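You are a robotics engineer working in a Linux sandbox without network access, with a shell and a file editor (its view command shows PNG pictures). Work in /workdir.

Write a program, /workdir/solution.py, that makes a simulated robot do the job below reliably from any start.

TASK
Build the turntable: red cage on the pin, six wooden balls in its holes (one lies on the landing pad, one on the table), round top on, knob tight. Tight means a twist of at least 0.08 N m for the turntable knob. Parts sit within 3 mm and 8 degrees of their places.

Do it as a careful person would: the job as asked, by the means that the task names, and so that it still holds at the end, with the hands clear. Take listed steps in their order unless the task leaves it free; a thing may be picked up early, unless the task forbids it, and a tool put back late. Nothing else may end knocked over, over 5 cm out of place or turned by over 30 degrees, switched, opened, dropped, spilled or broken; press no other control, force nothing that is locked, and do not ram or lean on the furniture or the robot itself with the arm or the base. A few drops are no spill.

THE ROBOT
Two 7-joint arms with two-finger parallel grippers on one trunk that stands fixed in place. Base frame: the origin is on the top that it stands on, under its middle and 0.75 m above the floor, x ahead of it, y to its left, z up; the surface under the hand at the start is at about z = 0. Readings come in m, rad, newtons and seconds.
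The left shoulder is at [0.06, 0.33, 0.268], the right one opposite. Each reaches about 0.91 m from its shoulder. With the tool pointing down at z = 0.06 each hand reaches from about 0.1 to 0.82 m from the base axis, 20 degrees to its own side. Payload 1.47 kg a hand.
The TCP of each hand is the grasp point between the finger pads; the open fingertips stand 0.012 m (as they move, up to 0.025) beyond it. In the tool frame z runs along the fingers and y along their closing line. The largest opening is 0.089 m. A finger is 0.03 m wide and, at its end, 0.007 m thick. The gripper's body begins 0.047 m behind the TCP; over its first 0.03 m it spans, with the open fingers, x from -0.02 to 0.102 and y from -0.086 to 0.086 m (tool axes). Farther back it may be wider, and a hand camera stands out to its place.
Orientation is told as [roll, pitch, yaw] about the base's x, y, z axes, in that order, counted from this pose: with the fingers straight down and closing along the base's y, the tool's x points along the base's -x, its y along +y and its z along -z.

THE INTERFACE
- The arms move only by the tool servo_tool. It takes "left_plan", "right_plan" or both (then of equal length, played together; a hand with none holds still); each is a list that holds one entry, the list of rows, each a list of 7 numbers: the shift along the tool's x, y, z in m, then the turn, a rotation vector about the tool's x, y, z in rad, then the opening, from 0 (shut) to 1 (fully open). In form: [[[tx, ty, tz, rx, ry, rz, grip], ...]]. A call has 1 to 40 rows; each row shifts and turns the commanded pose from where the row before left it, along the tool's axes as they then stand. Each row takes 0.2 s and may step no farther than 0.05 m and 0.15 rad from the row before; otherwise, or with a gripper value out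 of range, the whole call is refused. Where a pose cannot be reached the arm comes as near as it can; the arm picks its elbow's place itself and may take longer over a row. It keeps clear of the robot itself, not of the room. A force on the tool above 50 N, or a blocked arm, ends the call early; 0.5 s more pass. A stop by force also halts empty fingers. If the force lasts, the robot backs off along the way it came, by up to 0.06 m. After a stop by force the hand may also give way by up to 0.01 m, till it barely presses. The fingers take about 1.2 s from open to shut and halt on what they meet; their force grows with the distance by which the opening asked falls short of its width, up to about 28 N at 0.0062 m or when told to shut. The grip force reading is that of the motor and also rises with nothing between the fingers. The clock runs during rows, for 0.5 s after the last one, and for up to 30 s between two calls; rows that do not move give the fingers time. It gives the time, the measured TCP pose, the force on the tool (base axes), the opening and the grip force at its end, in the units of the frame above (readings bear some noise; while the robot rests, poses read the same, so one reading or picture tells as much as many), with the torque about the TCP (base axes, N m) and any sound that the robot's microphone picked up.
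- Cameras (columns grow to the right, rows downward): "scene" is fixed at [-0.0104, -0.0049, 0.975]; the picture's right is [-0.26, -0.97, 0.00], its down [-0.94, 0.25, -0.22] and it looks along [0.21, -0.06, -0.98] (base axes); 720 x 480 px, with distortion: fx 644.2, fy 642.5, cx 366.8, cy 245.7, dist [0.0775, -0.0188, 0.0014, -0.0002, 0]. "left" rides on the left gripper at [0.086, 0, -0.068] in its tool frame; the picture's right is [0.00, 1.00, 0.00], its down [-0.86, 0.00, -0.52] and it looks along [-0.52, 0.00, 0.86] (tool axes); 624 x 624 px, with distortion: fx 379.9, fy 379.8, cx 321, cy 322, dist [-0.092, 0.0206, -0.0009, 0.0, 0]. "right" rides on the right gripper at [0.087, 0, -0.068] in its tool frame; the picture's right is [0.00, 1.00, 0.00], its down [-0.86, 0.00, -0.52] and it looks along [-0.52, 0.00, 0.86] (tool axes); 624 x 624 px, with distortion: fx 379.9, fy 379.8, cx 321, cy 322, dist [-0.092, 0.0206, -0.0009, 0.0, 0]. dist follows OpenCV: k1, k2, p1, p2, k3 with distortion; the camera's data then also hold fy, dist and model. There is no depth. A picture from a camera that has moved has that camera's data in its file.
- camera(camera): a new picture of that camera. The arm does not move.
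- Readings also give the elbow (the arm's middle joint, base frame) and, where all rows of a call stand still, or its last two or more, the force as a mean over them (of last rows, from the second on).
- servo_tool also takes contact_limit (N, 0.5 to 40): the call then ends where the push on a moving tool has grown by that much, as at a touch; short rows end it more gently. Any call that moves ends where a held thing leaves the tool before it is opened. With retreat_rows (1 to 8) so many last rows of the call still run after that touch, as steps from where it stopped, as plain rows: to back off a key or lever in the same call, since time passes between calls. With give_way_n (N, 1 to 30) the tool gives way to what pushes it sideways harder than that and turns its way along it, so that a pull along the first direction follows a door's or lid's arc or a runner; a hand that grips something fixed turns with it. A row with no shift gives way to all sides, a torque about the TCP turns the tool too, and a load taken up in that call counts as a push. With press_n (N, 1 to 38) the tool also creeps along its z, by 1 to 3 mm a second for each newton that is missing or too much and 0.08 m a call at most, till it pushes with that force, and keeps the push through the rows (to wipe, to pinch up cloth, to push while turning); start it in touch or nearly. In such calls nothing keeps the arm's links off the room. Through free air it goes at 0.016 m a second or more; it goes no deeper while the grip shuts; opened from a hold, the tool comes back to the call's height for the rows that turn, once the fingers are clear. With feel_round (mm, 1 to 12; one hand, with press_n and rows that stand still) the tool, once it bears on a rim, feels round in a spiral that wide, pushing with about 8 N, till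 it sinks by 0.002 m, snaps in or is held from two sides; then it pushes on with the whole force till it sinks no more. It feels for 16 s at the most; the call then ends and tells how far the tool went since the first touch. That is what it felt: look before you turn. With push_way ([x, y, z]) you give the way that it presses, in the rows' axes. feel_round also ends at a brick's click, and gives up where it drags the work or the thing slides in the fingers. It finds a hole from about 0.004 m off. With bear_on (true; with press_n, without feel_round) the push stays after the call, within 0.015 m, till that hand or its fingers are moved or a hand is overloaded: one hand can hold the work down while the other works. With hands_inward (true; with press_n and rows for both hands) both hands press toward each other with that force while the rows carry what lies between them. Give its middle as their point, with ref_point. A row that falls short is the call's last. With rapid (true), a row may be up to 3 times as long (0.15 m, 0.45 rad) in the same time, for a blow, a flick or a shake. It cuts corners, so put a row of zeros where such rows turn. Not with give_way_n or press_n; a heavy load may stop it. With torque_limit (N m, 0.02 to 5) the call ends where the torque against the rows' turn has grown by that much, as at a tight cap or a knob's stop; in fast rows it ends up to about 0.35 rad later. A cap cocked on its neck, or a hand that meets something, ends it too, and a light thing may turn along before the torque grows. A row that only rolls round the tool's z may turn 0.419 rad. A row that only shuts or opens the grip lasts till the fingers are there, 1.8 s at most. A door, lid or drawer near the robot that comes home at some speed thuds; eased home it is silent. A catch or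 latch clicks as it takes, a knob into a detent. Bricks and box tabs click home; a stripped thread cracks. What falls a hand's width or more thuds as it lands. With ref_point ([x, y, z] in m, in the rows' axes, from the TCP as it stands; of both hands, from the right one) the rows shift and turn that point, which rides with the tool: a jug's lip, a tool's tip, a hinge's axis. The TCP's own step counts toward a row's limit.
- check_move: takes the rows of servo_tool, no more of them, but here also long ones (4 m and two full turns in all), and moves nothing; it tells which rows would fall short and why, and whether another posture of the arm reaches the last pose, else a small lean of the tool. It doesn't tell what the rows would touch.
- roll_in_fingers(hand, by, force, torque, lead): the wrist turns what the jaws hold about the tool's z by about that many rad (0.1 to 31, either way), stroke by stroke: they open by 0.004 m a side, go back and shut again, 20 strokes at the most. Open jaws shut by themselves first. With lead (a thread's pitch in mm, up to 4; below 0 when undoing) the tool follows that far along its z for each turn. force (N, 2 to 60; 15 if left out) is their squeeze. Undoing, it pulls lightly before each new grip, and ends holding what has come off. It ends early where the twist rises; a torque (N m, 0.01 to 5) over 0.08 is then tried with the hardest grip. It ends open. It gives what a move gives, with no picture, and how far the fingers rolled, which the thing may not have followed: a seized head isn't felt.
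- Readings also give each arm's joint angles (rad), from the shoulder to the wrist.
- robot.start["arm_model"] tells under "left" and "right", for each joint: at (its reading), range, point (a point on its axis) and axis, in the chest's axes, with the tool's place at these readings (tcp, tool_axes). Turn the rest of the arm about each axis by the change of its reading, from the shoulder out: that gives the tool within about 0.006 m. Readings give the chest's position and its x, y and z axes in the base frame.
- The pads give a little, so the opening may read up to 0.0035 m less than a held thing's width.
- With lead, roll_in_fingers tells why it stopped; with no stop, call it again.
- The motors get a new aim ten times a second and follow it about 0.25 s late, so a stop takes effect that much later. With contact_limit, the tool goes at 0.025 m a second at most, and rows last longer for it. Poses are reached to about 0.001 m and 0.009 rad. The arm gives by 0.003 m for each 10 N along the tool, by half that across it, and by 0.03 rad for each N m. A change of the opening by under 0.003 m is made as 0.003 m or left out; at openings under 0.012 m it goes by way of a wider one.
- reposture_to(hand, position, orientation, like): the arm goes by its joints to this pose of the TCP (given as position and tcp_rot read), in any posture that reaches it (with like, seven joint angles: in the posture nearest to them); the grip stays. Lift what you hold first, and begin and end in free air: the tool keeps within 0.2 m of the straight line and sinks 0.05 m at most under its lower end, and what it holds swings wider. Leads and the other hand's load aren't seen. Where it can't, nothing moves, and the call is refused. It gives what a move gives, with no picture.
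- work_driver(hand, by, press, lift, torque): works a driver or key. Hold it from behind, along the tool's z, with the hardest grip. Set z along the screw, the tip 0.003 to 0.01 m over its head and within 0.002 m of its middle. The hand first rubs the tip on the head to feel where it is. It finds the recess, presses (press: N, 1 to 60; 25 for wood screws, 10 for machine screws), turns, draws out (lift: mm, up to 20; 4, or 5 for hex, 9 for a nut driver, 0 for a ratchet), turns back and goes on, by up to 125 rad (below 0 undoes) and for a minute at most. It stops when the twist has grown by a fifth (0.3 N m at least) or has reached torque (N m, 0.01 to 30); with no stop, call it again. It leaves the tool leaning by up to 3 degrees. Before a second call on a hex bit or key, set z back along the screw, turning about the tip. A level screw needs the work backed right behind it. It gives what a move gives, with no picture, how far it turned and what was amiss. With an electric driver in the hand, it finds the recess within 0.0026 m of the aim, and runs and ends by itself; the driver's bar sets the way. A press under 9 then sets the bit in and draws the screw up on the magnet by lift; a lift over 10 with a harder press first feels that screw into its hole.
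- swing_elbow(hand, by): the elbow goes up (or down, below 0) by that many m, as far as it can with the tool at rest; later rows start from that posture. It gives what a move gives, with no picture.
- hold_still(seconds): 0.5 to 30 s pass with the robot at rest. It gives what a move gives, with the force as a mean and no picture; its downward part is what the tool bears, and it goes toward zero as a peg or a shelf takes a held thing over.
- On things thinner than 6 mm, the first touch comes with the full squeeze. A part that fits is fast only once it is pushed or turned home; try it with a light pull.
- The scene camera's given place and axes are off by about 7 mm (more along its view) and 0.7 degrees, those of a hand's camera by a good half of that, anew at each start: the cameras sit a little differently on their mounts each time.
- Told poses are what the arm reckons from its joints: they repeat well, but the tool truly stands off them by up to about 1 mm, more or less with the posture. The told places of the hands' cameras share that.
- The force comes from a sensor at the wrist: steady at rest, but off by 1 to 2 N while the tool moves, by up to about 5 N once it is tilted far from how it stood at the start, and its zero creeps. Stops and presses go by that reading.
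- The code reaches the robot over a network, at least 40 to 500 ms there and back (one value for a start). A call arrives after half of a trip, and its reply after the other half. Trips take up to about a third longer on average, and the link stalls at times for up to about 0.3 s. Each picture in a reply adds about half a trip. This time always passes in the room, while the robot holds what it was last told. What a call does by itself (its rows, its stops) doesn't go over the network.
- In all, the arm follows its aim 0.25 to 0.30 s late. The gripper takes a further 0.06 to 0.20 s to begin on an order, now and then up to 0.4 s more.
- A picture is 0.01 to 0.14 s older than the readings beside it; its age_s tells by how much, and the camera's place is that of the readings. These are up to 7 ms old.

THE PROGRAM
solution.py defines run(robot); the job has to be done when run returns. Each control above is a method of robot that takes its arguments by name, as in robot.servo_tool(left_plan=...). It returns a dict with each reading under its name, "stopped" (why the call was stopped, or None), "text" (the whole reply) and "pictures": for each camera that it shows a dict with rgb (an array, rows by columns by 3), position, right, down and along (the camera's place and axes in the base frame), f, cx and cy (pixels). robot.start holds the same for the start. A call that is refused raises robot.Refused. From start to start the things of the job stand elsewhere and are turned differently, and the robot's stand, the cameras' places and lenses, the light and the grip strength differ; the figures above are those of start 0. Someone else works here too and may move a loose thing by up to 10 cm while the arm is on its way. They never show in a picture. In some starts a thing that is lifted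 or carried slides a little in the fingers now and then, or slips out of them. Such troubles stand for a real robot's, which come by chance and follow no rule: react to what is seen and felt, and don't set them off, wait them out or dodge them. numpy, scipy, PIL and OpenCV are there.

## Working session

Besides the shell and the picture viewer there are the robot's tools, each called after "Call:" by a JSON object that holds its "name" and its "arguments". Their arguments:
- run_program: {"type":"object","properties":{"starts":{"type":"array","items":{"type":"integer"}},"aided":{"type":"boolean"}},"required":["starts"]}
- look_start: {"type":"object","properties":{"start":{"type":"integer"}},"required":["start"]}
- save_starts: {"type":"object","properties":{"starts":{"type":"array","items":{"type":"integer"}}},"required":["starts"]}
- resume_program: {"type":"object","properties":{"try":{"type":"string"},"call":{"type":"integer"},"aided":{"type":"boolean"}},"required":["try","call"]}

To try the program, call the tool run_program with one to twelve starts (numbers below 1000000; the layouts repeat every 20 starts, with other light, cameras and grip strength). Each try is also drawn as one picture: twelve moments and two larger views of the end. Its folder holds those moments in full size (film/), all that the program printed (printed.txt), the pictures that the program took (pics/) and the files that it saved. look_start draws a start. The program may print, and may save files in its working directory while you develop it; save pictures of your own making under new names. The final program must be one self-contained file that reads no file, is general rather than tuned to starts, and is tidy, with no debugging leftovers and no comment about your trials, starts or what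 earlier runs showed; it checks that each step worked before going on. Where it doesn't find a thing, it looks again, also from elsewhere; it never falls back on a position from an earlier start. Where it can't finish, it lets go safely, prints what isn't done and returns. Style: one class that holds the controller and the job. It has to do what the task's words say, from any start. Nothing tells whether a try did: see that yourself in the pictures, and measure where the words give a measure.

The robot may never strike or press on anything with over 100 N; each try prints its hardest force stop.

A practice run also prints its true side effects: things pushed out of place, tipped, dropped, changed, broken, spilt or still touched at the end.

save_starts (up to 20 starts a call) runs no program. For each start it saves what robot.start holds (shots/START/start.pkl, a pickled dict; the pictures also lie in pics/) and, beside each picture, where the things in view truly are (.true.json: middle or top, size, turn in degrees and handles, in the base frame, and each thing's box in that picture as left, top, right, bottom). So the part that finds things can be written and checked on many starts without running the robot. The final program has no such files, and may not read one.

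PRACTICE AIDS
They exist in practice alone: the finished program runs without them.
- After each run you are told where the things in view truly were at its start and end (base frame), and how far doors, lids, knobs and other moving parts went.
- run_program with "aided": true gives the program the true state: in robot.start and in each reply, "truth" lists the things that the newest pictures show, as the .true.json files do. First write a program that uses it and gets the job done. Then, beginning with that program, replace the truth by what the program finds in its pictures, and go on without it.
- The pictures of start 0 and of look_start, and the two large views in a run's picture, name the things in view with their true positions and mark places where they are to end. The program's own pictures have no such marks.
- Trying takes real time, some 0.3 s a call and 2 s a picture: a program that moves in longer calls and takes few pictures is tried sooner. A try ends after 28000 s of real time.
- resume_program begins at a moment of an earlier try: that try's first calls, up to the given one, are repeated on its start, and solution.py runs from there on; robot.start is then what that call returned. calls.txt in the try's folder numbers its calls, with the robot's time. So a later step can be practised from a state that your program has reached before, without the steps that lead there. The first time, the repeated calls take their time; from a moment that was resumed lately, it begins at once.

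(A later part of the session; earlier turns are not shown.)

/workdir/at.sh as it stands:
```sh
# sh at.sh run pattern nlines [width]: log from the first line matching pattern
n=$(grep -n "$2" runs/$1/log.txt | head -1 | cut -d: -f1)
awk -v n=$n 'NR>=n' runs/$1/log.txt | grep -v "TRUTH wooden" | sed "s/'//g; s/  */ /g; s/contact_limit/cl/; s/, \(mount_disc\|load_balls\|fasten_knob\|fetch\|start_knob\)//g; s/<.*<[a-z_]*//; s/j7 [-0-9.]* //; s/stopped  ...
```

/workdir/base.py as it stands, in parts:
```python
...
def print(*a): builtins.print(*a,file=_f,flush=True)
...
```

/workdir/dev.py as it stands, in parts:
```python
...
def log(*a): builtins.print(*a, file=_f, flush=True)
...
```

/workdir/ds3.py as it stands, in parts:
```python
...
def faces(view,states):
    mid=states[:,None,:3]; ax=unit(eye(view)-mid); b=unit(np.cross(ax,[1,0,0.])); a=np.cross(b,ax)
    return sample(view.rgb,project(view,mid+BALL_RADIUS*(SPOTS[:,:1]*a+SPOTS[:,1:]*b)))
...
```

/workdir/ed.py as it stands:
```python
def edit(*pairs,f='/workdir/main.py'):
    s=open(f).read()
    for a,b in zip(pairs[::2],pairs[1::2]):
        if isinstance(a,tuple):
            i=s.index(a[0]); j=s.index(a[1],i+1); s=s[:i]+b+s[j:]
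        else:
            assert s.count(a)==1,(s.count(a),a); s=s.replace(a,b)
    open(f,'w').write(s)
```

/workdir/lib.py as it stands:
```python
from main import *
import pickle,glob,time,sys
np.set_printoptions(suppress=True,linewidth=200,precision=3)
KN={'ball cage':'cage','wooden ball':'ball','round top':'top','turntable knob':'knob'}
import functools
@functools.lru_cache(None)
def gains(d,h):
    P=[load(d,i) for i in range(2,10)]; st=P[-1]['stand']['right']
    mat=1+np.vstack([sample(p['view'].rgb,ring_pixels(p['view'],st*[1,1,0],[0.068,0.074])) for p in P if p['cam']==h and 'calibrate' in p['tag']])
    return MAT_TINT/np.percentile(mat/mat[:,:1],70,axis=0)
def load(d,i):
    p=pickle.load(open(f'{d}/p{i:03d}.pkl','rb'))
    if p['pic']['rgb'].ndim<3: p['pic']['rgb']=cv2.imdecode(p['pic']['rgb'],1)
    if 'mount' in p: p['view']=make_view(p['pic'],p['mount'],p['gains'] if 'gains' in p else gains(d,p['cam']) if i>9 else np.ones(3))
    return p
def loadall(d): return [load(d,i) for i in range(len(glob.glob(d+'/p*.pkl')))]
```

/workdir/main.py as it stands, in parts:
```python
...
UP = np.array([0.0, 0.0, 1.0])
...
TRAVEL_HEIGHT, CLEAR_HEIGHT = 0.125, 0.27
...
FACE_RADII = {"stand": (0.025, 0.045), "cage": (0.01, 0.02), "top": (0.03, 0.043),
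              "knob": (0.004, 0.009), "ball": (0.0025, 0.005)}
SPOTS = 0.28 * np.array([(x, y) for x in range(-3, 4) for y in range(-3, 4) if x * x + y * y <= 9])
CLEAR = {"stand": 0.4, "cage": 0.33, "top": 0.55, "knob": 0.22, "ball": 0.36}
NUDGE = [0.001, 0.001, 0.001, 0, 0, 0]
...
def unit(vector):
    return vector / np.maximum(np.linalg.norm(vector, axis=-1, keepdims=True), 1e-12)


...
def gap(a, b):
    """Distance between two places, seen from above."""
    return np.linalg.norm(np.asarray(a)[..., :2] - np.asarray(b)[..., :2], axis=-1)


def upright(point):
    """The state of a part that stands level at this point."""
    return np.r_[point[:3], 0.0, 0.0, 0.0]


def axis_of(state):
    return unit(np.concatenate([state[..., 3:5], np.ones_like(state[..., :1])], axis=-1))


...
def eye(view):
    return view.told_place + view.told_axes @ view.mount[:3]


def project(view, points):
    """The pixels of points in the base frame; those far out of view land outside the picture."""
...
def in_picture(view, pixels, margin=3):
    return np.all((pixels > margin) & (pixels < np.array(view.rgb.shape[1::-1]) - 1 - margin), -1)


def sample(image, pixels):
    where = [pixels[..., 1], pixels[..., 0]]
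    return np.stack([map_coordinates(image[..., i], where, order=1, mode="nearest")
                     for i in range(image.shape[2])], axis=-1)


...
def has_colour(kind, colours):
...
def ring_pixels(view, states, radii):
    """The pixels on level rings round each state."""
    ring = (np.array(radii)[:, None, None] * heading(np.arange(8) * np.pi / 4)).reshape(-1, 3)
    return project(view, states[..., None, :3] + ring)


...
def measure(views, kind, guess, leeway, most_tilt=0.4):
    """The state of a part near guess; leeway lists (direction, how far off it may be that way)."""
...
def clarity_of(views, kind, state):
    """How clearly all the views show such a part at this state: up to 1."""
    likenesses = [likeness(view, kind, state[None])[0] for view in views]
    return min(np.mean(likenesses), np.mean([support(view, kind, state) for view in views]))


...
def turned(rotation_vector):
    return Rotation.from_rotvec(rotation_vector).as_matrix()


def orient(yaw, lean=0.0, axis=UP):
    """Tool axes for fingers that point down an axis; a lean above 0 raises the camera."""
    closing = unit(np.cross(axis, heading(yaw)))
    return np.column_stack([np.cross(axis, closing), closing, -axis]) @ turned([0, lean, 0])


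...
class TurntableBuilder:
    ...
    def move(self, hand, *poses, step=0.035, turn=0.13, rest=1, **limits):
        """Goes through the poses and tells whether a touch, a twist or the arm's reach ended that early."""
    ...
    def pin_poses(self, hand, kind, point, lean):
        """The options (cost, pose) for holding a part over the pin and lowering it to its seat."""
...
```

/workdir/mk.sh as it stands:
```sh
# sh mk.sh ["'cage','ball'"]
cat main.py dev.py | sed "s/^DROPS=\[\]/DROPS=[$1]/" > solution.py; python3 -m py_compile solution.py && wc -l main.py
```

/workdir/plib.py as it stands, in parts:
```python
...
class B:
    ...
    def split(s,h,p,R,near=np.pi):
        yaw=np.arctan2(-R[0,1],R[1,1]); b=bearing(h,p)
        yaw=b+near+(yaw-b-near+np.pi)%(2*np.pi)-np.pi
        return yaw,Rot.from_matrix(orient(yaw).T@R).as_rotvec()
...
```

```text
truly, at the start (base frame, m): ball cage middle [0.31, 0.048, 0.013], turned -78.0 degrees; wooden ball middle [0.262, -0.042, 0.014], turned -90.0 degrees; wooden ball middle [0.262, -0.086, 0.014], turned -90.0 degrees; wooden ball middle [0.31, -0.042, 0.014], turned 90.0 degrees; wooden ball middle [0.31, -0.086, 0.014], turned 90.0 degrees; wooden ball middle [0.477, -0.082, 0.028], turned -84.0 degrees; wooden ball middle [0.302, 0.154, 0.01], turned 123.0 degrees; round top middle [0.333, -0.36, 0.019], turned 89.0 degrees; turntable knob middle [0.36, -0.064, 0.012], turned -90.0 degrees; right arrow key middle [0.446, 0.202, 0.104], slid to -0.0 (shut 0.0, open 0.002); down arrow key middle [0.434, 0.219, 0.104], slid to -0.0 (shut 0.0, open 0.002); up arrow key middle [0.423, 0.236, 0.104], slid to -0.0 (shut 0.0, open 0.002); right shift key middle [0.458, 0.225, 0.104], slid to -0.0 (shut 0.0, open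 0.002); left arrow key middle [0.411, 0.253, 0.104], slid to -0.0 (shut 0.0, open 0.002); slash key middle [0.44, 0.251, 0.104], slid to -0.0 (shut 0.0, open 0.002); enter key middle [0.479, 0.235, 0.104], slid to -0.0 (shut 0.0, open 0.002)
truly, at the end (base frame, m): ball cage middle [0.311, -0.19, 0.047], turned -79.0 degrees; round top middle [0.311, -0.191, 0.066], turned 120.0 degrees; turntable knob middle [0.311, -0.191, 0.084], turned 129.0 degrees; space key middle [0.375, 0.305, 0.104], slid to -0.0 (shut 0.0, open 0.002); left arrow key middle [0.411, 0.253, 0.104], slid to -0.0 (shut 0.0, open 0.002); up arrow key middle [0.423, 0.236, 0.104], slid to -0.0 (shut 0.0, open 0.002); comma key middle [0.421, 0.278, 0.104], slid to -0.0 (shut 0.0, open 0.002); full stop key middle [0.43, 0.265, 0.104], slid to -0.0 (shut 0.0, open 0.002); fn key middle [0.327, 0.373, 0.104], slid to -0.0 (shut 0.0, open 0.002); down arrow key middle [0.434, 0.219, 0.104], slid to -0.0 (shut 0.0, open 0.002); slash key middle [0.44, 0.251, 0.104], slid to -0.0 (shut 0.0, open 0.002); K key middle [0.435, 0.298, 0.104], slid to -0.0 (shut 0.0, open 0.002); ctrl key middle [0.315, 0.39, 0.104], slid to -0.0 (shut 0.0, open 0.002); L key middle [0.444, 0.284, 0.104], slid to -0.0 (shut 0.0, open 0.002); right arrow key middle [0.446, 0.202, 0.104], slid to -0.0 (shut 0.0, open 0.002); semicolon key middle [0.454, 0.271, 0.104], slid to -0.0 (shut 0.0, open 0.002)
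truly, parts that move: right arrow key slides from 0 (shut) to 2 (open) mm: -0 at the start, -0 to -0 on the way, -0 at the end; down arrow key slides from 0 (shut) to 2 (open) mm: -0 at the start, -0 to -0 on the way, -0 at the end; up arrow key slides from 0 (shut) to 2 (open) mm: -0 at the start, -0 to -0 on the way, -0 at the end; right shift key slides from 0 (shut) to 2 (open) mm: -0 at the start, -0 to -0 on the way, -0 at the end; left arrow key slides from 0 (shut) to 2 (open) mm: -0 at the start, -0 to -0 on the way, -0 at the end; slash key slides from 0 (shut) to 2 (open) mm: -0 at the start, -0 to -0 on the way, -0 at the end; enter key slides from 0 (shut) to 2 (open) mm: -0 at the start, -0 to -0 on the way, -0 at the end; space key slides from 0 (shut) to 2 (open) mm: -0 at the start, -0 to -0 on the way, -0 at the end
The turntable is built.

start 556: the program ran to its end; ended at 720 s after 375 calls; force stops 0; side effects: none; picture: runs/023_start556/film.png
truly, at the start (base frame, m): ball cage middle [0.31, 0.098, 0.013], turned -78.0 degrees; wooden ball middle [0.262, 0.008, 0.014], turned -90.0 degrees; wooden ball middle [0.262, -0.036, 0.014], turned -90.0 degrees; wooden ball middle [0.31, 0.008, 0.014], turned 90.0 degrees; wooden ball middle [0.31, -0.036, 0.014], turned 90.0 degrees; wooden ball middle [0.471, 0.032, 0.028], turned -90.0 degrees; wooden ball middle [0.351, 0.198, 0.01], turned 78.0 degrees; round top middle [0.239, -0.33, 0.015], turned 55.0 degrees; turntable knob middle [0.36, -0.014, 0.012], turned -90.0 degrees; right arrow key middle [0.446, 0.252, 0.104], slid to -0.0 (shut 0.0, open 0.002); down arrow key middle [0.435, 0.269, 0.104], slid to -0.0 (shut 0.0, open 0.002); right shift key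 middle [0.458, 0.275, 0.104], slid to -0.0 (shut 0.0, open 0.002); up arrow key middle [0.423, 0.286, 0.104], slid to -0.0 (shut 0.0, open 0.002); enter key middle [0.479, 0.285, 0.104], slid to -0.0 (shut 0.0, open 0.002); slash key middle [0.44, 0.301, 0.104], slid to -0.0 (shut 0.0, open 0.002); left arrow key middle [0.411, 0.303, 0.104], slid to -0.0 (shut 0.0, open 0.002)
truly, at the end (base frame, m): ball cage middle [0.309, -0.14, 0.047], turned -68.0 degrees; round top middle [0.31, -0.14, 0.066], turned 75.0 degrees; turntable knob middle [0.31, -0.14, 0.084], turned 139.0 degrees; up arrow key middle [0.423, 0.286, 0.104], slid to -0.0 (shut 0.0, open 0.002); space key middle [0.375, 0.355, 0.104], slid to -0.0 (shut 0.0, open 0.002); right arrow key middle [0.446, 0.252, 0.104], slid to -0.0 (shut 0.0, open 0.002); right shift key middle [0.458, 0.275, 0.104], slid to -0.0 (shut 0.0, open 0.002); alt key middle [0.339, 0.406, 0.104], slid to -0.0 (shut 0.0, open 0.002); apostrophe key middle [0.463, 0.307, 0.104], slid to -0.0 (shut 0.0, open 0.002); X key middle [0.363, 0.41, 0.104], slid to -0.0 (shut 0.0, open 0.002); enter key middle [0.479, 0.285, 0.104], slid to -0.0 (shut 0.0, open 0.002); fn key middle [0.327, 0.423, 0.104], slid to -0.0 (shut 0.0, open 0.002); carrying handle middle [0.377, 0.292, 0.043], turned to 0.0 degrees (shut 0.0, open 90.0); Z key middle [0.354, 0.424, 0.104], slid to -0.0 (shut 0.0, open 0.002); left bracket key middle [0.479, 0.323, 0.104], slid to -0.0 (shut 0.0, open 0.002); ctrl key middle [0.315, 0.44, 0.104], slid to -0.0 (shut 0.0, open 0.002)
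truly, parts that move: right arrow key slides from 0 (shut) to 2 (open) mm: -0 at the start, -0 to -0 on the way, -0 at the end; down arrow key slides from 0 (shut) to 2 (open) mm: -0 at the start, -0 to -0 on the way, -0 at the end; right shift key slides from 0 (shut) to 2 (open) mm: -0 at the start, -0 to -0 on the way, -0 at the end; up arrow key slides from 0 (shut) to 2 (open) mm: -0 at the start, -0 to -0 on the way, -0 at the end; enter key slides from 0 (shut) to 2 (open) mm: -0 at the start, -0 to -0 on the way, -0 at the end; slash key slides from 0 (shut) to 2 (open) mm: -0 at the start, -0 to -0 on the way, -0 at the end; left arrow key slides from 0 (shut) to 2 (open) mm: -0 at the start, -0 to -0 on the way, -0 at the end; space key slides from 0 (shut) to 2 (open) mm: -0 at the start, -0 to -0 on the way, -0 at the end
The turntable is built.
```

```bash
cd /workdir; python3 sm.py runs/023*; grep -h "out of reach\|blocked" runs/023*/log.txt | sed "s/t=[0-9.]* //; s/F \[.*j7//" | cut -c1-220; for d in runs/02[23]*; do echo -n "$(basename $d) Tz: "; grep "\['tighten'" $d/log.txt | sed 's/.*Tz \([-0-9.]*\) .*/\1/' | tr '\n' ' '; echo; done; grep -h "STOP" runs/023*/log.txt | sed "s/.*j7 [-0-9.]* //; s/{.*} STOP//; s/stopped in row [0-9]*//" | cut -c1-100 | sort | uniq -c | sort -rn
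```

```text
023_start541 SCc+. . Bb+. b+. b+. b+. b+. b+~. Tt+. Kk+~. .  | cf 0 cpu 61 pics 76 calls 387 | The turntable is built.
023_start543 SCc+ LOST@57  UNSEATED@69 . ccc+. . Bb+. b+. b+. b+. b+. b+. Tt+. Kk+. .  | cf 0 cpu 68 pics 89 calls 418 | The turntable is built.
023_start544 SCc+. . Bb+. b+. b+. b+. b+. b+. Tt+. Kk+. .  | cf 0 cpu 61 pics 76 calls 373 | The turntable is built.
023_start545 SCc+~. . Bb+. b+. b+. b+. b+. b+. Tt+(push). Kk+. .  | cf 0 cpu 64 pics 76 calls 376 | The turntable is built.
023_start548 SCc+. . Bb+. b+. b+. b+. b+. b+. Tt+. Kk+. .  | cf 0 cpu 67 pics 76 calls 370 | The turntable is built.
023_start549 SCc+. . Bb+. b+. b+. b+. b+. b+. Tt+. Kk+. .  | cf 0 cpu 62 pics 76 calls 386 | The turntable is built.
023_start550 SCc+. . Bb+. b+. b+. b+. b+. b+. Tt+. Kk+. .  | cf 0 cpu 67 pics 76 calls 379 | The turntable is built.
023_start551 SCc+. . Bb+. bb+. b+. b+. b+. Bb+. Tt+(push). Kk+. .  | cf 0 cpu 73 pics 80 calls 386 | The turntable is built.
023_start552 SCc+. . Bb+. b+. b+. b+. b+. b+. Tt+. Kk+. .  | cf 0 cpu 64 pics 76 calls 371 | The turntable is built.
023_start554 SCc+. . Bb+. b+. b+. b+. b+. b+. Tt+(push). Kk+. .  | cf 0 cpu 65 pics 76 calls 375 | The turntable is built.
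023_start555 SCc+. . Bb+. b+. b+~. b+. b+. b+. Tt+. Kk+. .  | cf 0 cpu 65 pics 76 calls 365 | The turntable is built.
023_start556 SCc+. . Bb+. b+. b+. b+. b+. b+. Tt+(push). Kk+. .  | cf 0 cpu 65 pics 76 calls 375 | The turntable is built.
022_start517 Tz: 0.06 0.13 0.12 0.13 0.14 0.14 0.12 0.15 0.22 
022_start518 Tz: 0.12 0.12 0.14 0.15 0.16 0.14 0.17 0.16 0.16 0.19 0.27 
022_start519 Tz: 0.12 0.12 0.14 0.14 0.14 0.15 0.15 0.33 
022_start520 Tz: 0.13 0.14 0.14 0.15 0.12 0.3 
022_start537 Tz: 0.12 0.14 0.15 0.14 0.15 0.16 0.15 0.16 0.18 0.16 0.14 0.08 0.09 0.15 0.06 0.15 0.15 0.21 0.23 
022_start539 Tz: 0.13 0.11 0.13 0.14 0.13 0.13 0.19 0.22 
023_start541 Tz: 0.09 0.06 0.07 0.09 0.12 0.12 0.11 0.11 0.14 0.13 0.14 0.08 0.14 0.18 0.1 0.12 0.12 0.28 
023_start543 Tz: 0.1 0.11 0.1 0.13 0.12 0.13 0.11 0.28 
023_start544 Tz: 0.11 0.11 0.11 0.14 0.15 0.13 0.15 0.15 0.22 
023_start545 Tz: 0.12 0.12 0.13 0.15 0.15 0.14 0.15 0.16 0.25 
023_start548 Tz: 0.12 0.1 0.12 0.14 0.15 0.15 0.14 0.14 0.26 
023_start549 Tz: 0.11 0.13 0.12 0.14 0.15 0.13 0.13 0.13 0.2 0.21 0.19 0.18 0.17 0.11 0.14 0.14 0.23 
023_start550 Tz: 0.08 0.07 0.1 0.12 0.11 0.13 0.14 0.15 0.14 0.13 0.14 0.18 0.2 0.24 
023_start551 Tz: 0.1 0.13 0.13 0.14 0.14 0.15 0.14 0.18 0.21 0.24 
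023_start552 Tz: 0.11 0.12 0.12 0.12 0.13 0.12 0.18 0.22 
023_start554 Tz: 0.06 0.09 0.1 0.12 0.11 0.12 0.13 0.13 0.2 
023_start555 Tz: 0.12 0.17 0.16 0.15 0.16 0.17 0.22 
023_start556 Tz: 0.12 0.11 0.13 0.15 0.13 0.13 0.13 0.18 0.28 
     16 ['lower_on_pin', 'mount_disc', 'mount_top']   (right hand): the force on the tool changed by as much
     14 ['stroke', 'run_down', 'fasten_knob']   (left hand): the torque grew by the amount asked; the comman
     12 ['lower_on_pin', 'start_knob', 'fasten_knob']   (left hand): the force on the tool changed by as muc
     12 ['lower_on_pin', 'mount_disc', 'mount_cage']   (left hand): the force on the tool changed by as much
      1 ['carry', 'lower_on_pin', 'mount_disc']  STOP  (left hand): the held thing left the tool; the comman
```

```bash
cd /workdir && grep "SPOT ball\|SEEN ball\|GRASP ball" runs/023_start551/log.txt | sed 's/  */ /g; s/ 0\. 0\. 0\. \]/]/' | cut -c1-110; sh at.sh 023_start545 "HELD top" 9; grep "tighten" runs/023_start556/log.txt | tail -1 | cut -c1-20
cat > /workdir/untwist.py <<'E'
def run(robot):
    print('start', robot.start['left_ft_torque'], robot.start['left_width'])
    r = robot.servo_tool(left_plan=[[[0,0,0,0,0,0,0.45]]]); z = r['left_ft_torque'][2]
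    r = robot.hold_still(seconds=5)
    r = robot.servo_tool(left_plan=[[[0,0,0,0,0,0,0]]])
    out = []
    for i in range(30):
        r = robot.servo_tool(left_plan=[[[0,0,0,0,0,-0.02 if i < 10 else -0.05,0],[0]*7]])
        out.append((r['left_tcp_rot'][2], round(r['left_ft_torque'][2]-z, 2)))
    print(out)
E
cp untwist.py solution.py
```

```text
 SPOT ball [0.3308 0.0089 0.016 ] 0.38 pics 20 21
 SEEN ball 0.38 [ 0.2979 -0.2005 0.0354] 0.41 err [ 37.9 -114.5 21.4] tilt 166
 SEEN ball 0.38 [0.2688 0.164 0.0065] 0.39 err [-2.2 -1. -3.5] tilt 98
 SEEN ball 0.38 [ 0.2841 -0.1656 0.0406] 0.37 err [ 24.1 -79.6 26.6] tilt 166
 SEEN ball 0.38 [ 0.446 -0.0634 0.0246] 0.36 err [ 6. -0.4 -3.4] tilt 61
 SEEN ball 0.38 [ 0.2132 -0.0889 0.0159] 0.34 err [ 1.2 -2.9 1.9] tilt 79
 SEEN ball 0.38 [ 0.276 -0.2315 0.0317] 0.34 err [ 16. -145.5 17.7] tilt 166
 SEEN ball 0.38 [ 0.2618 -0.0462 0.0069] 0.34 err [ 1.8 -4.2 -7.1] tilt 114
 SEEN ball 0.38 [ 0.2262 -0.1918 0.0361] 0.32 err [ 14.2 -105.8 22.1] tilt 79
 SEEN ball 0.38 [ 0.2128 -0.045 0.0183] 0.31 err [ 0.8 -3. 4.3] tilt 101
 SEEN ball 0.38 [ 0.2631 -0.09 0.0089] 0.27 err [ 3.1 -4. -5.1] tilt 166
 SPOT ball [0.2688 0.164 0.0065] 0.32 pics 22 23
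 SEEN ball 0.32 [0.2717 0.1645 0.0096] 0.46 err [ 0.7 -0.5 -0.4] tilt 98
 GRASP ball True
 SPOT ball [ 0.446 -0.0634 0.0246] 0.32 pics 28 29
 SEEN ball 0.32 [ 0.4393 -0.0641 0.0268] 0.33 err [-0.7 -1.1 -1.2] tilt 61
 SPOT ball [ 0.2132 -0.0889 0.0159] 0.32 pics 30 31
 SEEN ball 0.32 [ 0.2277 -0.1865 0.0458] 0.51 err [ 1.7 -0.5 -2.2] tilt 104
 SEEN ball 0.32 [ 0.2617 -0.086 0.0113] 0.48 err [ 1.7 0. -2.7] tilt 166
 SEEN ball 0.32 [ 0.2609 -0.0417 0.0111] 0.41 err [ 0.9 0.3 -2.9] tilt 114
 SEEN ball 0.32 [ 0.2135 -0.0875 0.0111] 0.40 err [ 1.5 -1.5 -2.9] tilt 79
 SEEN ball 0.32 [ 0.21 -0.0404 0.0082] 0.40 err [-2. 1.6 -5.8] tilt 101
 SEEN ball 0.32 [ 0.2976 -0.1948 0.042] 0.31 err [71.6 -8.8 -6. ] tilt 104
 GRASP ball True
 SPOT ball [ 0.2618 -0.0462 0.0069] 0.32 pics 36 37
 SEEN ball 0.32 [ 0.2623 -0.088 0.0097] 0.48 err [ 2.3 -2. -4.3] tilt 166
 SEEN ball 0.32 [ 0.2616 -0.044 0.0069] 0.43 err [ 1.6 -2. -7.1] tilt 114
 SEEN ball 0.32 [ 0.2112 -0.0438 0.0179] 0.37 err [-0.8 -1.8 3.9] tilt 101
 GRASP ball True
 SPOT ball [ 0.2128 -0.045 0.0183] 0.32 pics 42 43
 SEEN ball 0.32 [ 0.2132 -0.0434 0.0113] 0.42 err [ 1.2 -1.4 -2.7] tilt 101
 SEEN ball 0.32 [ 0.2619 -0.0857 0.013] 0.42 err [ 1.9 0.3 -1. ] tilt 166
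 SEEN ball 0.32 [ 0.2858 -0.1631 0.0451] 0.40 err [ 3.8 -0.1 -2.9] tilt 114
 GRASP ball True
 SPOT ball [ 0.2631 -0.09 0.0089] 0.32 pics 48 49
 SEEN ball 0.32 [ 0.2965 -0.1955 0.0439] 0.41 err [ 1.5 -0.5 -4.1] tilt 79
 SEEN ball 0.32 [ 0.2612 -0.0869 0.0143] 0.41 err [ 1.2 -0.9 0.3] tilt 166
 SEEN ball 0.32 [ 0.2271 -0.1883 0.0419] 0.40 err [ 1.1 -2.3 -6.1] tilt 104
 SEEN ball 0.32 [ 0.2857 -0.1662 0.0406] 0.37 err [ 3.7 -3.2 -7.4] tilt 114
 GRASP ball True
 SPOT ball [0.3304 0.0092 0.016 ] 0.38 pics 54 55
 SEEN ball 0.38 [ 0.446 -0.0641 0.0218] 0.36 err [ 6. -1.1 -6.2] tilt 61
 SEEN ball 0.38 [ 0.2297 -0.1872 0.0492] 0.35 err [ 3.7 -1.2 1.2] tilt 104
 SEEN ball 0.38 [ 0.2767 -0.2267 0.0412] 0.34 err [-18.3 -31.7 -6.8] tilt 79
 SEEN ball 0.38 [ 0.2838 -0.166 0.0417] 0.34 err [ 1.8 -3. -6.3] tilt 114
 SEEN ball 0.38 [ 0.2477 -0.1613 0.041] 0.30 err [ 0.7 -3.3 -7. ] tilt 119
 SPOT ball [ 0.446 -0.0641 0.0218] 0.32 pics 56 57
 SEEN ball 0.32 [ 0.4397 -0.0638 0.0269] 0.40 err [-0.3 -0.8 -1.1] tilt 61
 GRASP ball True
 HELD top slid [-0.2 0.4 -0. ] [ 0. -0.] err [ 0.2 1.2 -0.8] tilt 0
#258 t=425.3 r [0.3154 -0.1398 0.1304] [0.0 0.351 -0.002] F [-0.1 0.6 0.1] Tz 0.0 w 0.0359 25.0 [steer lower_on_pin] {cl: 4} 
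#259 t=426.4 r [0.3148 -0.1403 0.1258] [0.0 0.351 -0.002] F [0.1 0.8 0.0] Tz 0.01 w 0.0359 24.3 [steer lower_on_pin] {cl: 4} 
#260 t=429.6 r [0.3142 -0.1397 0.1093] [0.0 0.351 -0.002] F [-0.2 0.6 0.0] Tz -0.01 w 0.0359 25.0 [lower_on_pin mount_top] {cl: 3} STOP r13: touch
#261 t=430.5 r [0.3142 -0.1397 0.1094] [0.0 0.351 -0.002] F [-0.3 0.9 -0.1] Tz 0.0 w 0.0359 25.2 [grip still_held lower_on_pin] 
#262 t=432.2 r [0.3142 -0.1398 0.1019] [0.0 0.351 -0.003] F [-0.1 0.9 0.2] Tz 0.01 w 0.0359 24.8 [lower_on_pin mount_top] {press_n: (5.0)} 
#263 t=434.8 r [0.3141 -0.1395 0.0923] [0.0 0.349 -0.002] F [-0.2 0.4 1.6] Tz 0.01 w 0.0359 24.6 [lower_on_pin mount_top] {cl: 3} STOP r9: touch
#264 t=435.7 r [0.3141 -0.1395 0.0923] [0.0 0.349 -0.002] F [-0.2 0.4 1.3] Tz 0.0 w 0.0359 24.4 [grip still_held lower_on_pin] 
#265 t=436.8 r [0.3145 -0.1402 0.0922] [0.0 0.349 -0.002] F [0.1 0.8 0.5] Tz 0.01 w 0.0429 0.1 [grip release] 
#364 t=695.2 l [0.30
```

Call:
{"name": "resume_program", "arguments": {"try": "023_start556", "call": 364}}

```text
start 556: the program ran to its end; ended at 736 s after 33 calls; force stops 0; side effects: tt knob is still touched; picture: runs/024_start556/film.png
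truly, at the start (base frame, m): ball cage middle [0.31, 0.098, 0.013], turned -78.0 degrees; wooden ball middle [0.262, 0.008, 0.014], turned -90.0 degrees; wooden ball middle [0.262, -0.036, 0.014], turned -90.0 degrees; wooden ball middle [0.31, 0.008, 0.014], turned 90.0 degrees; wooden ball middle [0.31, -0.036, 0.014], turned 90.0 degrees; wooden ball middle [0.471, 0.032, 0.028], turned -90.0 degrees; wooden ball middle [0.351, 0.198, 0.01], turned 78.0 degrees; round top middle [0.239, -0.33, 0.015], turned 55.0 degrees; turntable knob middle [0.36, -0.014, 0.012], turned -90.0 degrees; right arrow key middle [0.446, 0.252, 0.104], slid to -0.0 (shut 0.0, open 0.002); down arrow key middle [0.435, 0.269, 0.104], slid to -0.0 (shut 0.0, open 0.002); right shift key middle [0.458, 0.275, 0.104], slid to -0.0 (shut 0.0, open 0.002); up arrow key middle [0.423, 0.286, 0.104], slid to -0.0 (shut 0.0, open 0.002); enter key middle [0.479, 0.285, 0.104], slid to -0.0 (shut 0.0, open 0.002); slash key middle [0.44, 0.301, 0.104], slid to -0.0 (shut 0.0, open 0.002); left arrow key middle [0.411, 0.303, 0.104], slid to -0.0 (shut 0.0, open 0.002)
truly, at the end (base frame, m): ball cage middle [0.309, -0.14, 0.047], turned -68.0 degrees; wooden ball middle [0.343, -0.144, 0.047], turned -98.0 degrees; wooden ball middle [0.322, -0.172, 0.047], turned 16.0 degrees; wooden ball middle [0.287, -0.168, 0.047], turned 158.0 degrees; wooden ball middle [0.33, -0.112, 0.047], turned 141.0 degrees; wooden ball middle [0.295, -0.107, 0.047], turned 14.0 degrees; wooden ball middle [0.274, -0.135, 0.047], turned 53.0 degrees; round top middle [0.309, -0.139, 0.066], turned 76.0 degrees; turntable knob middle [0.31, -0.14, 0.084], turned -152.0 degrees; turntable stand middle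 [0.31, -0.14, 0.045], turned -90.0 degrees; ball board middle [0.31, -0.1, 0.007], turned -90.0 degrees; cardboard ball run middle [0.553, -0.195, 0.105], turned -90.0 degrees; yellow ball middle [0.282, -0.555, 0.019], turned -90.0 degrees; green ball middle [0.289, -0.537, 0.019], turned 90.0 degrees; red ball middle [0.3, -0.563, 0.019], turned 90.0 degrees; blue ball middle [0.308, -0.545, 0.019], turned 90.0 degrees
truly, parts that move: right arrow key slides from 0 (shut) to 2 (open) mm: -0 at the start, -0 to -0 on the way, -0 at the end; down arrow key slides from 0 (shut) to 2 (open) mm: -0 at the start, -0 to -0 on the way, -0 at the end; right shift key slides from 0 (shut) to 2 (open) mm: -0 at the start, -0 to -0 on the way, -0 at the end; up arrow key slides from 0 (shut) to 2 (open) mm: -0 at the start, -0 to -0 on the way, -0 at the end; enter key slides from 0 (shut) to 2 (open) mm: -0 at the start, -0 to -0 on the way, -0 at the end; slash key slides from 0 (shut) to 2 (open) mm: -0 at the start, -0 to -0 on the way, -0 at the end; left arrow key slides from 0 (shut) to 2 (open) mm: -0 at the start, -0 to -0 on the way, -0 at the end; space key slides from 0 (shut) to 2 (open) mm: -0 at the start, -0 to -0 on the way, -0 at the end
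start [-0.03, 0.03, 0.28] 0.0275
[(-2.499, -0.11), (-2.477, -0.12), (-2.458, -0.14), (-2.433, -0.14), (-2.419, -0.14), (-2.396, -0.15), (-2.374, -0.13), (-2.356, -0.13), (-2.336, -0.13), (-2.313, -0.13), (-2.265, -0.11), (-2.217, -0.07), (-2.164, -0.07), (-2.113, -0.04), (-2.059, -0.03), (-2.013, -0.01), (-1.967, -0.02), (-1.909, -0.02), (-1.864, -0.02), (-1.817, 0.0), (-1.766, -0.02), (-1.714, -0.02), (-1.663, -0.01), (-1.613, -0.01), (-1.564, -0.02), (-1.512, -0.01), (-1.464, -0.01), (-1.417, -0.01), (-1.367, -0.02), (-1.314, -0.02)]
```

```bash
cd /workdir && grep CAL runs/023_start551/log.txt; python3 - <<'E'
from lib import *
d='runs/023_start551'
rows=[]
for ids,c,r in (((36,37,38),[0.24,-0.065,0.014],(60,60,150)),((28,29,58),[0.44,-0.063,0.028],(60,60,150))):
    row=[]
    for i,rr in zip(ids,r):
        p=load(d,i); u=project(p['view'],np.array(c)).astype(int)
        im=np.pad(p['pic']['rgb'],((200,200),(200,200),(0,0)))[u[1]+200-rr:u[1]+200+rr,u[0]+200-rr:u[0]+200+rr]
        row.append(cv2.resize(im,(340,340),interpolation=cv2.INTER_CUBIC))
    rows.append(np.hstack(row))
cv2.imwrite('my/m.png',np.vstack(rows)[...,::-1])
E
```

```text
   CAL True right [-0.0007  0.0023 -0.002   0.0009  0.0103 -0.0131] [ 0.2601 -0.19    0.0384] [1.     0.9672 0.867 ]
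   CAL True left [-0.0009 -0.0008  0.0163  0.0081 -0.0026 -0.0134] [ 0.2602 -0.1906  0.0378] [1.     0.9562 0.846 ]
```

View /workdir/my/m.png

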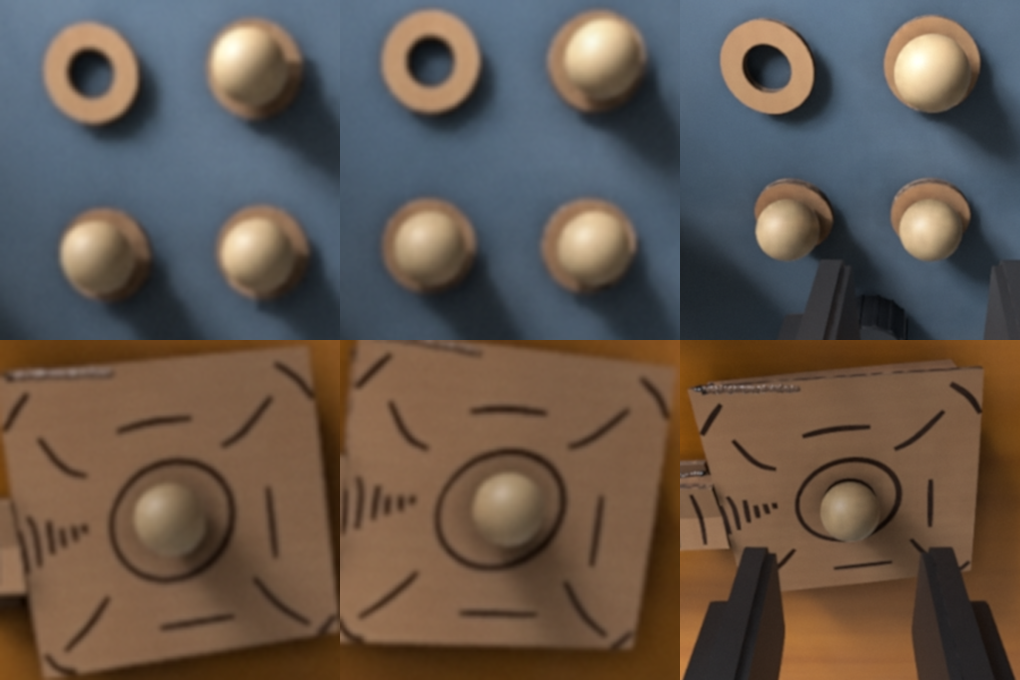

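```bash
cd /workdir && sh mk.sh && cat > t32.py <<'E'
import glob,re,numpy as np
for kind in ('ball','knob'):
  for dist in ('0.32','0.38'):
    T=[];F=[]
    for d in sorted(glob.glob('runs/01[5-9]*')+glob.glob('runs/02[0-3]*')):
        st=None
        for l in open(d+'/log.txt'):
            if 'CAL True left' in l: st=np.array(l.split('[')[2].split(']')[0].split(),float)
            m=re.search(r'pics (\d+)',l)
            if m: pic=m[1]
            if f'SEEN {kind} {dist}' in l and 'err' in l:
                s=np.array(l.split('[')[1].split(']')[0].split(),float); c=float(l.split(']')[1].split()[0]); e=np.array(l.split('[')[2].split(']')[0].split(),float)
                if np.linalg.norm(s[:2]-st[:2])<0.05 or s[2]<0.002: continue
                (T if np.linalg.norm(e[:2])<9 else F).append((c,d[5:8]+d[13:],pic,s[:3].round(3).tolist()))
    print(kind,dist,'true',len(T),[t[0] for t in sorted(T)[:12]]); print('  false',len(F))
    for f in sorted(F)[::-1][:7]: print('    ',*f)
E
python3 t32.py
```

```text
1044 main.py
ball 0.32 true 796 [0.26, 0.27, 0.27, 0.27, 0.31, 0.32, 0.33, 0.33, 0.33, 0.34, 0.34, 0.35]
  false 1
     0.28 019t403 78 [0.296, -0.091, 0.012]
ball 0.38 true 349 [0.26, 0.26, 0.27, 0.27, 0.27, 0.27, 0.27, 0.28, 0.28, 0.3, 0.31, 0.32]
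  false 2
     0.31 019t400 167 [0.223, -0.13, 0.03]
     0.28 019t403 76 [0.284, -0.194, 0.004]
knob 0.32 true 48 [0.25, 0.26, 0.28, 0.3, 0.34, 0.34, 0.35, 0.35, 0.36, 0.36, 0.37, 0.37]
  false 0
knob 0.38 true 53 [0.16, 0.17, 0.2, 0.24, 0.25, 0.27, 0.28, 0.28, 0.3, 0.31, 0.32, 0.32]
  false 12
     0.2 017t120 68 [0.359, 0.204, 0.034]
     0.18 023t550 66 [0.458, 0.224, 0.017]
     0.18 023t550 66 [0.406, 0.255, 0.035]
     0.18 023t543 79 [0.404, 0.255, 0.034]
     0.18 022t537 66 [0.306, 0.204, 0.034]
     0.18 017t212 70 [0.49, 0.179, 0.013]
     0.17 023t545 66 [0.407, 0.255, 0.031]
```

```bash
cd /workdir && python3 - <<'E'
from ed import edit
edit('"knob": 0.22, "ball": 0.36}','"knob": 0.22, "ball": 0.31}')
import ast,re,collections
src=open('main.py').read(); t=ast.parse(src)
names=[n.name for n in ast.walk(t) if isinstance(n,ast.FunctionDef)]+[x.id for n in t.body if isinstance(n,ast.Assign) for tg in n.targets for x in ast.walk(tg) if isinstance(x,ast.Name)]
print([n for n in names if len(re.findall(r'\b'+n+r'\b',src))<2])
print(collections.Counter(len(l)//5*5 for l in src.split('\n') if len(l)>95))
for i,l in enumerate(src.split('\n')):
    if len(l)>105: print(i+1,len(l),l.strip())
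E
```

```text
['__init__']
Counter({95: 47, 100: 29, 105: 10, 110: 2})
38 106 (0.22, 0.1, 0), (0.22, -0.2, 0), (0.03, -0.36, 0), (-0.14, 0.2, 0), (-0.14, 0.0, 0)])
363 110 leeway = [(np.cross(sight, closing), 0.01), (closing, 0.001), (sight, 0.001 if kind == "ball" else 0.007)]
364 112 states = [upright(expected)] + [measure([view], kind, upright(expected), leeway, tilt) for tilt in (0, 0.3)]
387 109 if clarity > 0.72 * CLEAR[kind] and all(gap(state, seen.state) > 0.01 for seen in sightings):
528 106 after = orient(yaw + share * (goal_yaw - yaw)) @ turned(tilt + share * (goal_tilt - tilt))
537 108 """Goes through the poses and tells whether a touch, a twist or the arm's reach ended that early."""
612 108 self.move(hand, (low, axes), (low + 0.04 * away + max(CLEAR_HEIGHT - low[2], 0) * UP, axes),
628 107 if "would fall short" not in self.robot.check_move(**{f"{hand}_plan": [rows]})["text"]:
749 108 if (kind == "knob" and lean) or (kind != "ball" and not self.pin_poses(hand, kind, hold, lean)):
766 107 if not self.move(hand, (position + 0.04 * axis_of(seen.state), axes), step=0.005, contact_limit=4):
```

```bash
cd /workdir && python3 - <<'E'
from ed import edit
edit('''    pale = (red > 38) & (green > 0.67 * red) & (green < 1.03 * red) & (blue > 0.37 * red)
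    glare = np.minimum(red, green) > 200
    return (pale & (blue < 0.86 * red)) | glare
''','''    pale = (red > 38) & (green > 0.67 * red) & (blue > 0.37 * red)
    glare = np.minimum(red, green) > 200
    return pale & (glare | ((green < 1.03 * red) & (blue < 0.86 * red)))
''')
E
cat > t33.py <<'E'
from lib import *
import re
out=[]
for d in sorted(glob.glob('runs/01[5-9]*')+glob.glob('runs/02[023]*')):
    L=open(d+'/log.txt').read()
    for m in list(re.finditer(r'SPOT top \[(.*)\] (0\.3\d) pics (\d+) (\d+)',L))[:2]:
        P=[load(d,int(m[3])),load(d,int(m[4]))]
        T={q['name']:q for p in P for q in p['truth'] if q['name'].endswith(' ball') and 'wooden' not in q['name']}
        for n,q in T.items():
            st=upright(np.array(q['centre'])); V=[p['view'] for p in P]
            if not all(in_picture(v,project(v,st[:3]),12) for v in V): continue
            st=measure(V,'ball',st,[(UP,0.006),([1,0],0.003),([0,1],0.003)])
            f=np.vstack([sample(v.rgb,ring_pixels(v,st[None],FACE_RADII['ball']))[0] for v in V])
            out.append((n,d[5:],m[3],f,clarity_of(V,'ball',st),q['size']))
pickle.dump(out,open('my/marbles.pkl','wb'))
print(len(out),out[0][5])
for n,d,i,f,c,_ in sorted(out,key=lambda r:-has_colour('ball',r[3]).mean())[:12]: print(n,d,i,has_colour('ball',f).mean(),round(c,2),np.median(f,0).round())
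E
python3 t33.py
```

```text
10 [0.019, 0.019, 0.019]
yellow ball 015_start117 60 0.28125 0.0 [189. 153.  41.]
yellow ball 018_start206 60 0.0625 0.0 [184. 146.  32.]
green ball 015_start117 60 0.0 0.0 [ 57. 115.  61.]
blue ball 015_start117 60 0.0 0.0 [ 60.  82. 137.]
green ball 017_start205 60 0.0 0.0 [ 51. 108.  56.]
blue ball 017_start205 60 0.0 0.0 [ 52.  77. 132.]
green ball 018_start206 60 0.0 0.0 [ 53. 121.  61.]
blue ball 018_start206 60 0.0 0.0 [ 52.  80. 137.]
blue ball 022_start519 63 0.0 0.0 [31. 48. 85.]
green ball 022_start519 63 0.0 0.0 [33. 74. 38.]
```

```bash
cd /workdir && python3 - <<'E'
s=open('t33.py').read()
s=s.replace("T={q['name']:q for p in P for q in p['truth'] if q['name'].endswith(' ball') and 'wooden' not in q['name']}","s0=np.round(P[0]['stand']['left'],2); T={'y':dict(centre=[s0[0]-0.028,s0[1]-0.415,0.019],size=0)}").replace("02[023]*","02[0-3]*")
open('t33.py','w').write(s)
E
python3 t33.py; python3 - <<'E'
import sys; sys.path.insert(0,'/workdir')
from lib import *
W=[f for k,d,i,cl,f,w in pickle.load(open('/workdir/my/faces.pkl','rb')) if k=='ball' and cl>0.33]
Y=[r[3] for r in pickle.load(open('/workdir/my/marbles.pkl','rb'))]
for n,S in(('wood',W),('yellow',Y)):
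    print(n,'b/r',np.percentile([np.median(f[:,2]/f[:,0]) for f in S],[0,1,5,50,95,100]),'b/g',np.percentile([np.median(f[:,2]/f[:,1]) for f in S],[0,1,5,50,95,100]))
E
```

```text
25 0
y 021_start507 60 0.46875 -0.04 [204. 169.  51.]
y 022_start517 60 0.34375 0.0 [182. 147.  38.]
y 015_start117 60 0.28125 0.0 [189. 153.  41.]
y 023_start552 60 0.25 0.0 [168. 135.  35.]
y 019_start401 78 0.21875 0.0 [195. 161.  43.]
y 020_start411 84 0.21875 0.0 [182. 139.  35.]
y 017_start120 62 0.15625 0.0 [191. 154.  41.]
y 021_start506 60 0.15625 0.0 [199. 162.  36.]
y 022_start537 60 0.15625 0.0 [173. 140.  36.]
y 023_start541 60 0.15625 0.0 [184. 151.  42.]
y 023_start556 60 0.15625 0.0 [183. 149.  35.]
y 015_start100 64 0.125 0.0 [200. 160.  36.]
wood b/r [0.382 0.411 0.509 0.547 0.592 0.739] b/g [0.538 0.582 0.649 0.673 0.7   0.773]
yellow b/r [0.143 0.147 0.164 0.218 0.245 0.344] b/g [0.18  0.186 0.211 0.262 0.292 0.4  ]
```

```bash
cd /workdir && python3 - <<'E'
from ed import edit
edit('(green > 0.67 * red) & (blue > 0.37 * red)','(green > 0.67 * red) & (blue > 0.5 * green)',
'''                     (0.22, 0.1, 0), (0.22, -0.2, 0), (0.03, -0.36, 0), (-0.14, 0.2, 0), (-0.14, 0.0, 0)])''',
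'''                     (0.22, 0.1, 0), (0.22, -0.2, 0), (0.03, -0.36, 0), (-0.14, 0.2, 0),
                     (-0.14, 0.0, 0)])''',
'''    sight = unit(expected - eye(view))
    leeway = [(np.cross(sight, closing), 0.01), (closing, 0.001), (sight, 0.001 if kind == "ball" else 0.007)]
    states = [upright(expected)] + [measure([view], kind, upright(expected), leeway, tilt) for tilt in (0, 0.3)]
''','''    sight, guess = unit(expected - eye(view)), upright(expected)
    leeway = [(np.cross(sight, closing), 0.01), (closing, 0.001),
              (sight, 0.001 if kind == "ball" else 0.007)]
    states = [guess] + [measure([view], kind, guess, leeway, tilt) for tilt in (0, 0.3)]
''',
'''                if clarity > 0.72 * CLEAR[kind] and all(gap(state, seen.state) > 0.01 for seen in sightings):
''','''                is_new = all(gap(state, seen.state) > 0.01 for seen in sightings)
                if is_new and clarity > 0.72 * CLEAR[kind]:
''',
'''                after = orient(yaw + share * (goal_yaw - yaw)) @ turned(tilt + share * (goal_tilt - tilt))
''','''                after = (orient(yaw + share * (goal_yaw - yaw))
                         @ turned(tilt + share * (goal_tilt - tilt)))
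''',
'''"""Goes through the poses and tells whether a touch, a twist or the arm's reach ended that early."""''',
'''"""Goes through the poses. Tells whether a touch, a twist or the arm's reach stopped it."""''',
'''                self.move(hand, (low, axes), (low + 0.04 * away + max(CLEAR_HEIGHT - low[2], 0) * UP, axes),
''','''                high = low + 0.04 * away + max(CLEAR_HEIGHT - low[2], 0) * UP
                self.move(hand, (low, axes), (high, axes),
''',
'''                    rows = self.rows(hand, choice.route, 0.15, 0.5)
                    if "would fall short" not in self.robot.check_move(**{f"{hand}_plan": [rows]})["text"]:
''','''                    plan = {f"{hand}_plan": [self.rows(hand, choice.route, 0.15, 0.5)]}
                    if "would fall short" not in self.robot.check_move(**plan)["text"]:
''',
'''            if (kind == "knob" and lean) or (kind != "ball" and not self.pin_poses(hand, kind, hold, lean)):
                continue
''','''            placeable = kind == "ball" or self.pin_poses(hand, kind, hold, lean)
            if not placeable or (kind == "knob" and lean):
                continue
''',
'''        if not self.move(hand, (position + 0.04 * axis_of(seen.state), axes), step=0.005, contact_limit=4):
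''','''        hover = position + 0.04 * axis_of(seen.state)
        if not self.move(hand, (hover, axes), step=0.005, contact_limit=4):
''',
'for swivel in (0.7, 2.2):','for swivel in (0.7, 2.2, 3.4):',
'''DISCS = ("stand", "cage", "top")
''','''DISCS = ("stand", "cage", "top")

# Seeing: where a part's colour and a ball's shading are sampled, the clarity that a sighting
# needs, and the height at which the search for a part begins.
''',
'''# How it works: distances of the camera, places round the stand to search, and grasping.
# A grip is''','''# How it works: distances of the camera, places round the stand to search, and grasping.
# A calibration view is (distance, lean, swivel from the arm's bearing).
# A grip is''')
E
python3 - <<'E'
import sys; sys.path.insert(0,'/workdir')
from lib import *
out=pickle.load(open('/workdir/my/faces.pkl','rb'))
for kind in ('top','stand','ball'): print(kind,sorted(float(has_colour(kind,f).mean()) for k,d,i,cl,f,w in out if k==kind)[:8])
print(sorted(float(has_colour('ball',r[3]).mean()) for r in pickle.load(open('/workdir/my/marbles.pkl','rb')))[-4:])
E
cd /workdir; cp main.py solution.py; python3 -m py_compile solution.py; awk '{ if (length($0)>m) m=length($0)} END {print m, NR}' solution.py
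```

```text
top [0.75, 0.8125, 0.8125, 0.8125, 0.875, 0.875, 0.9375, 0.9375]
stand [0.875, 0.9375, 0.9375, 0.9375, 0.9375, 1.0, 1.0, 1.0]
ball [0.0, 0.0, 0.6875, 0.75, 0.75, 0.8125, 0.8125, 0.875]
[0.125, 0.15625, 0.25, 0.25]
105 1055
```

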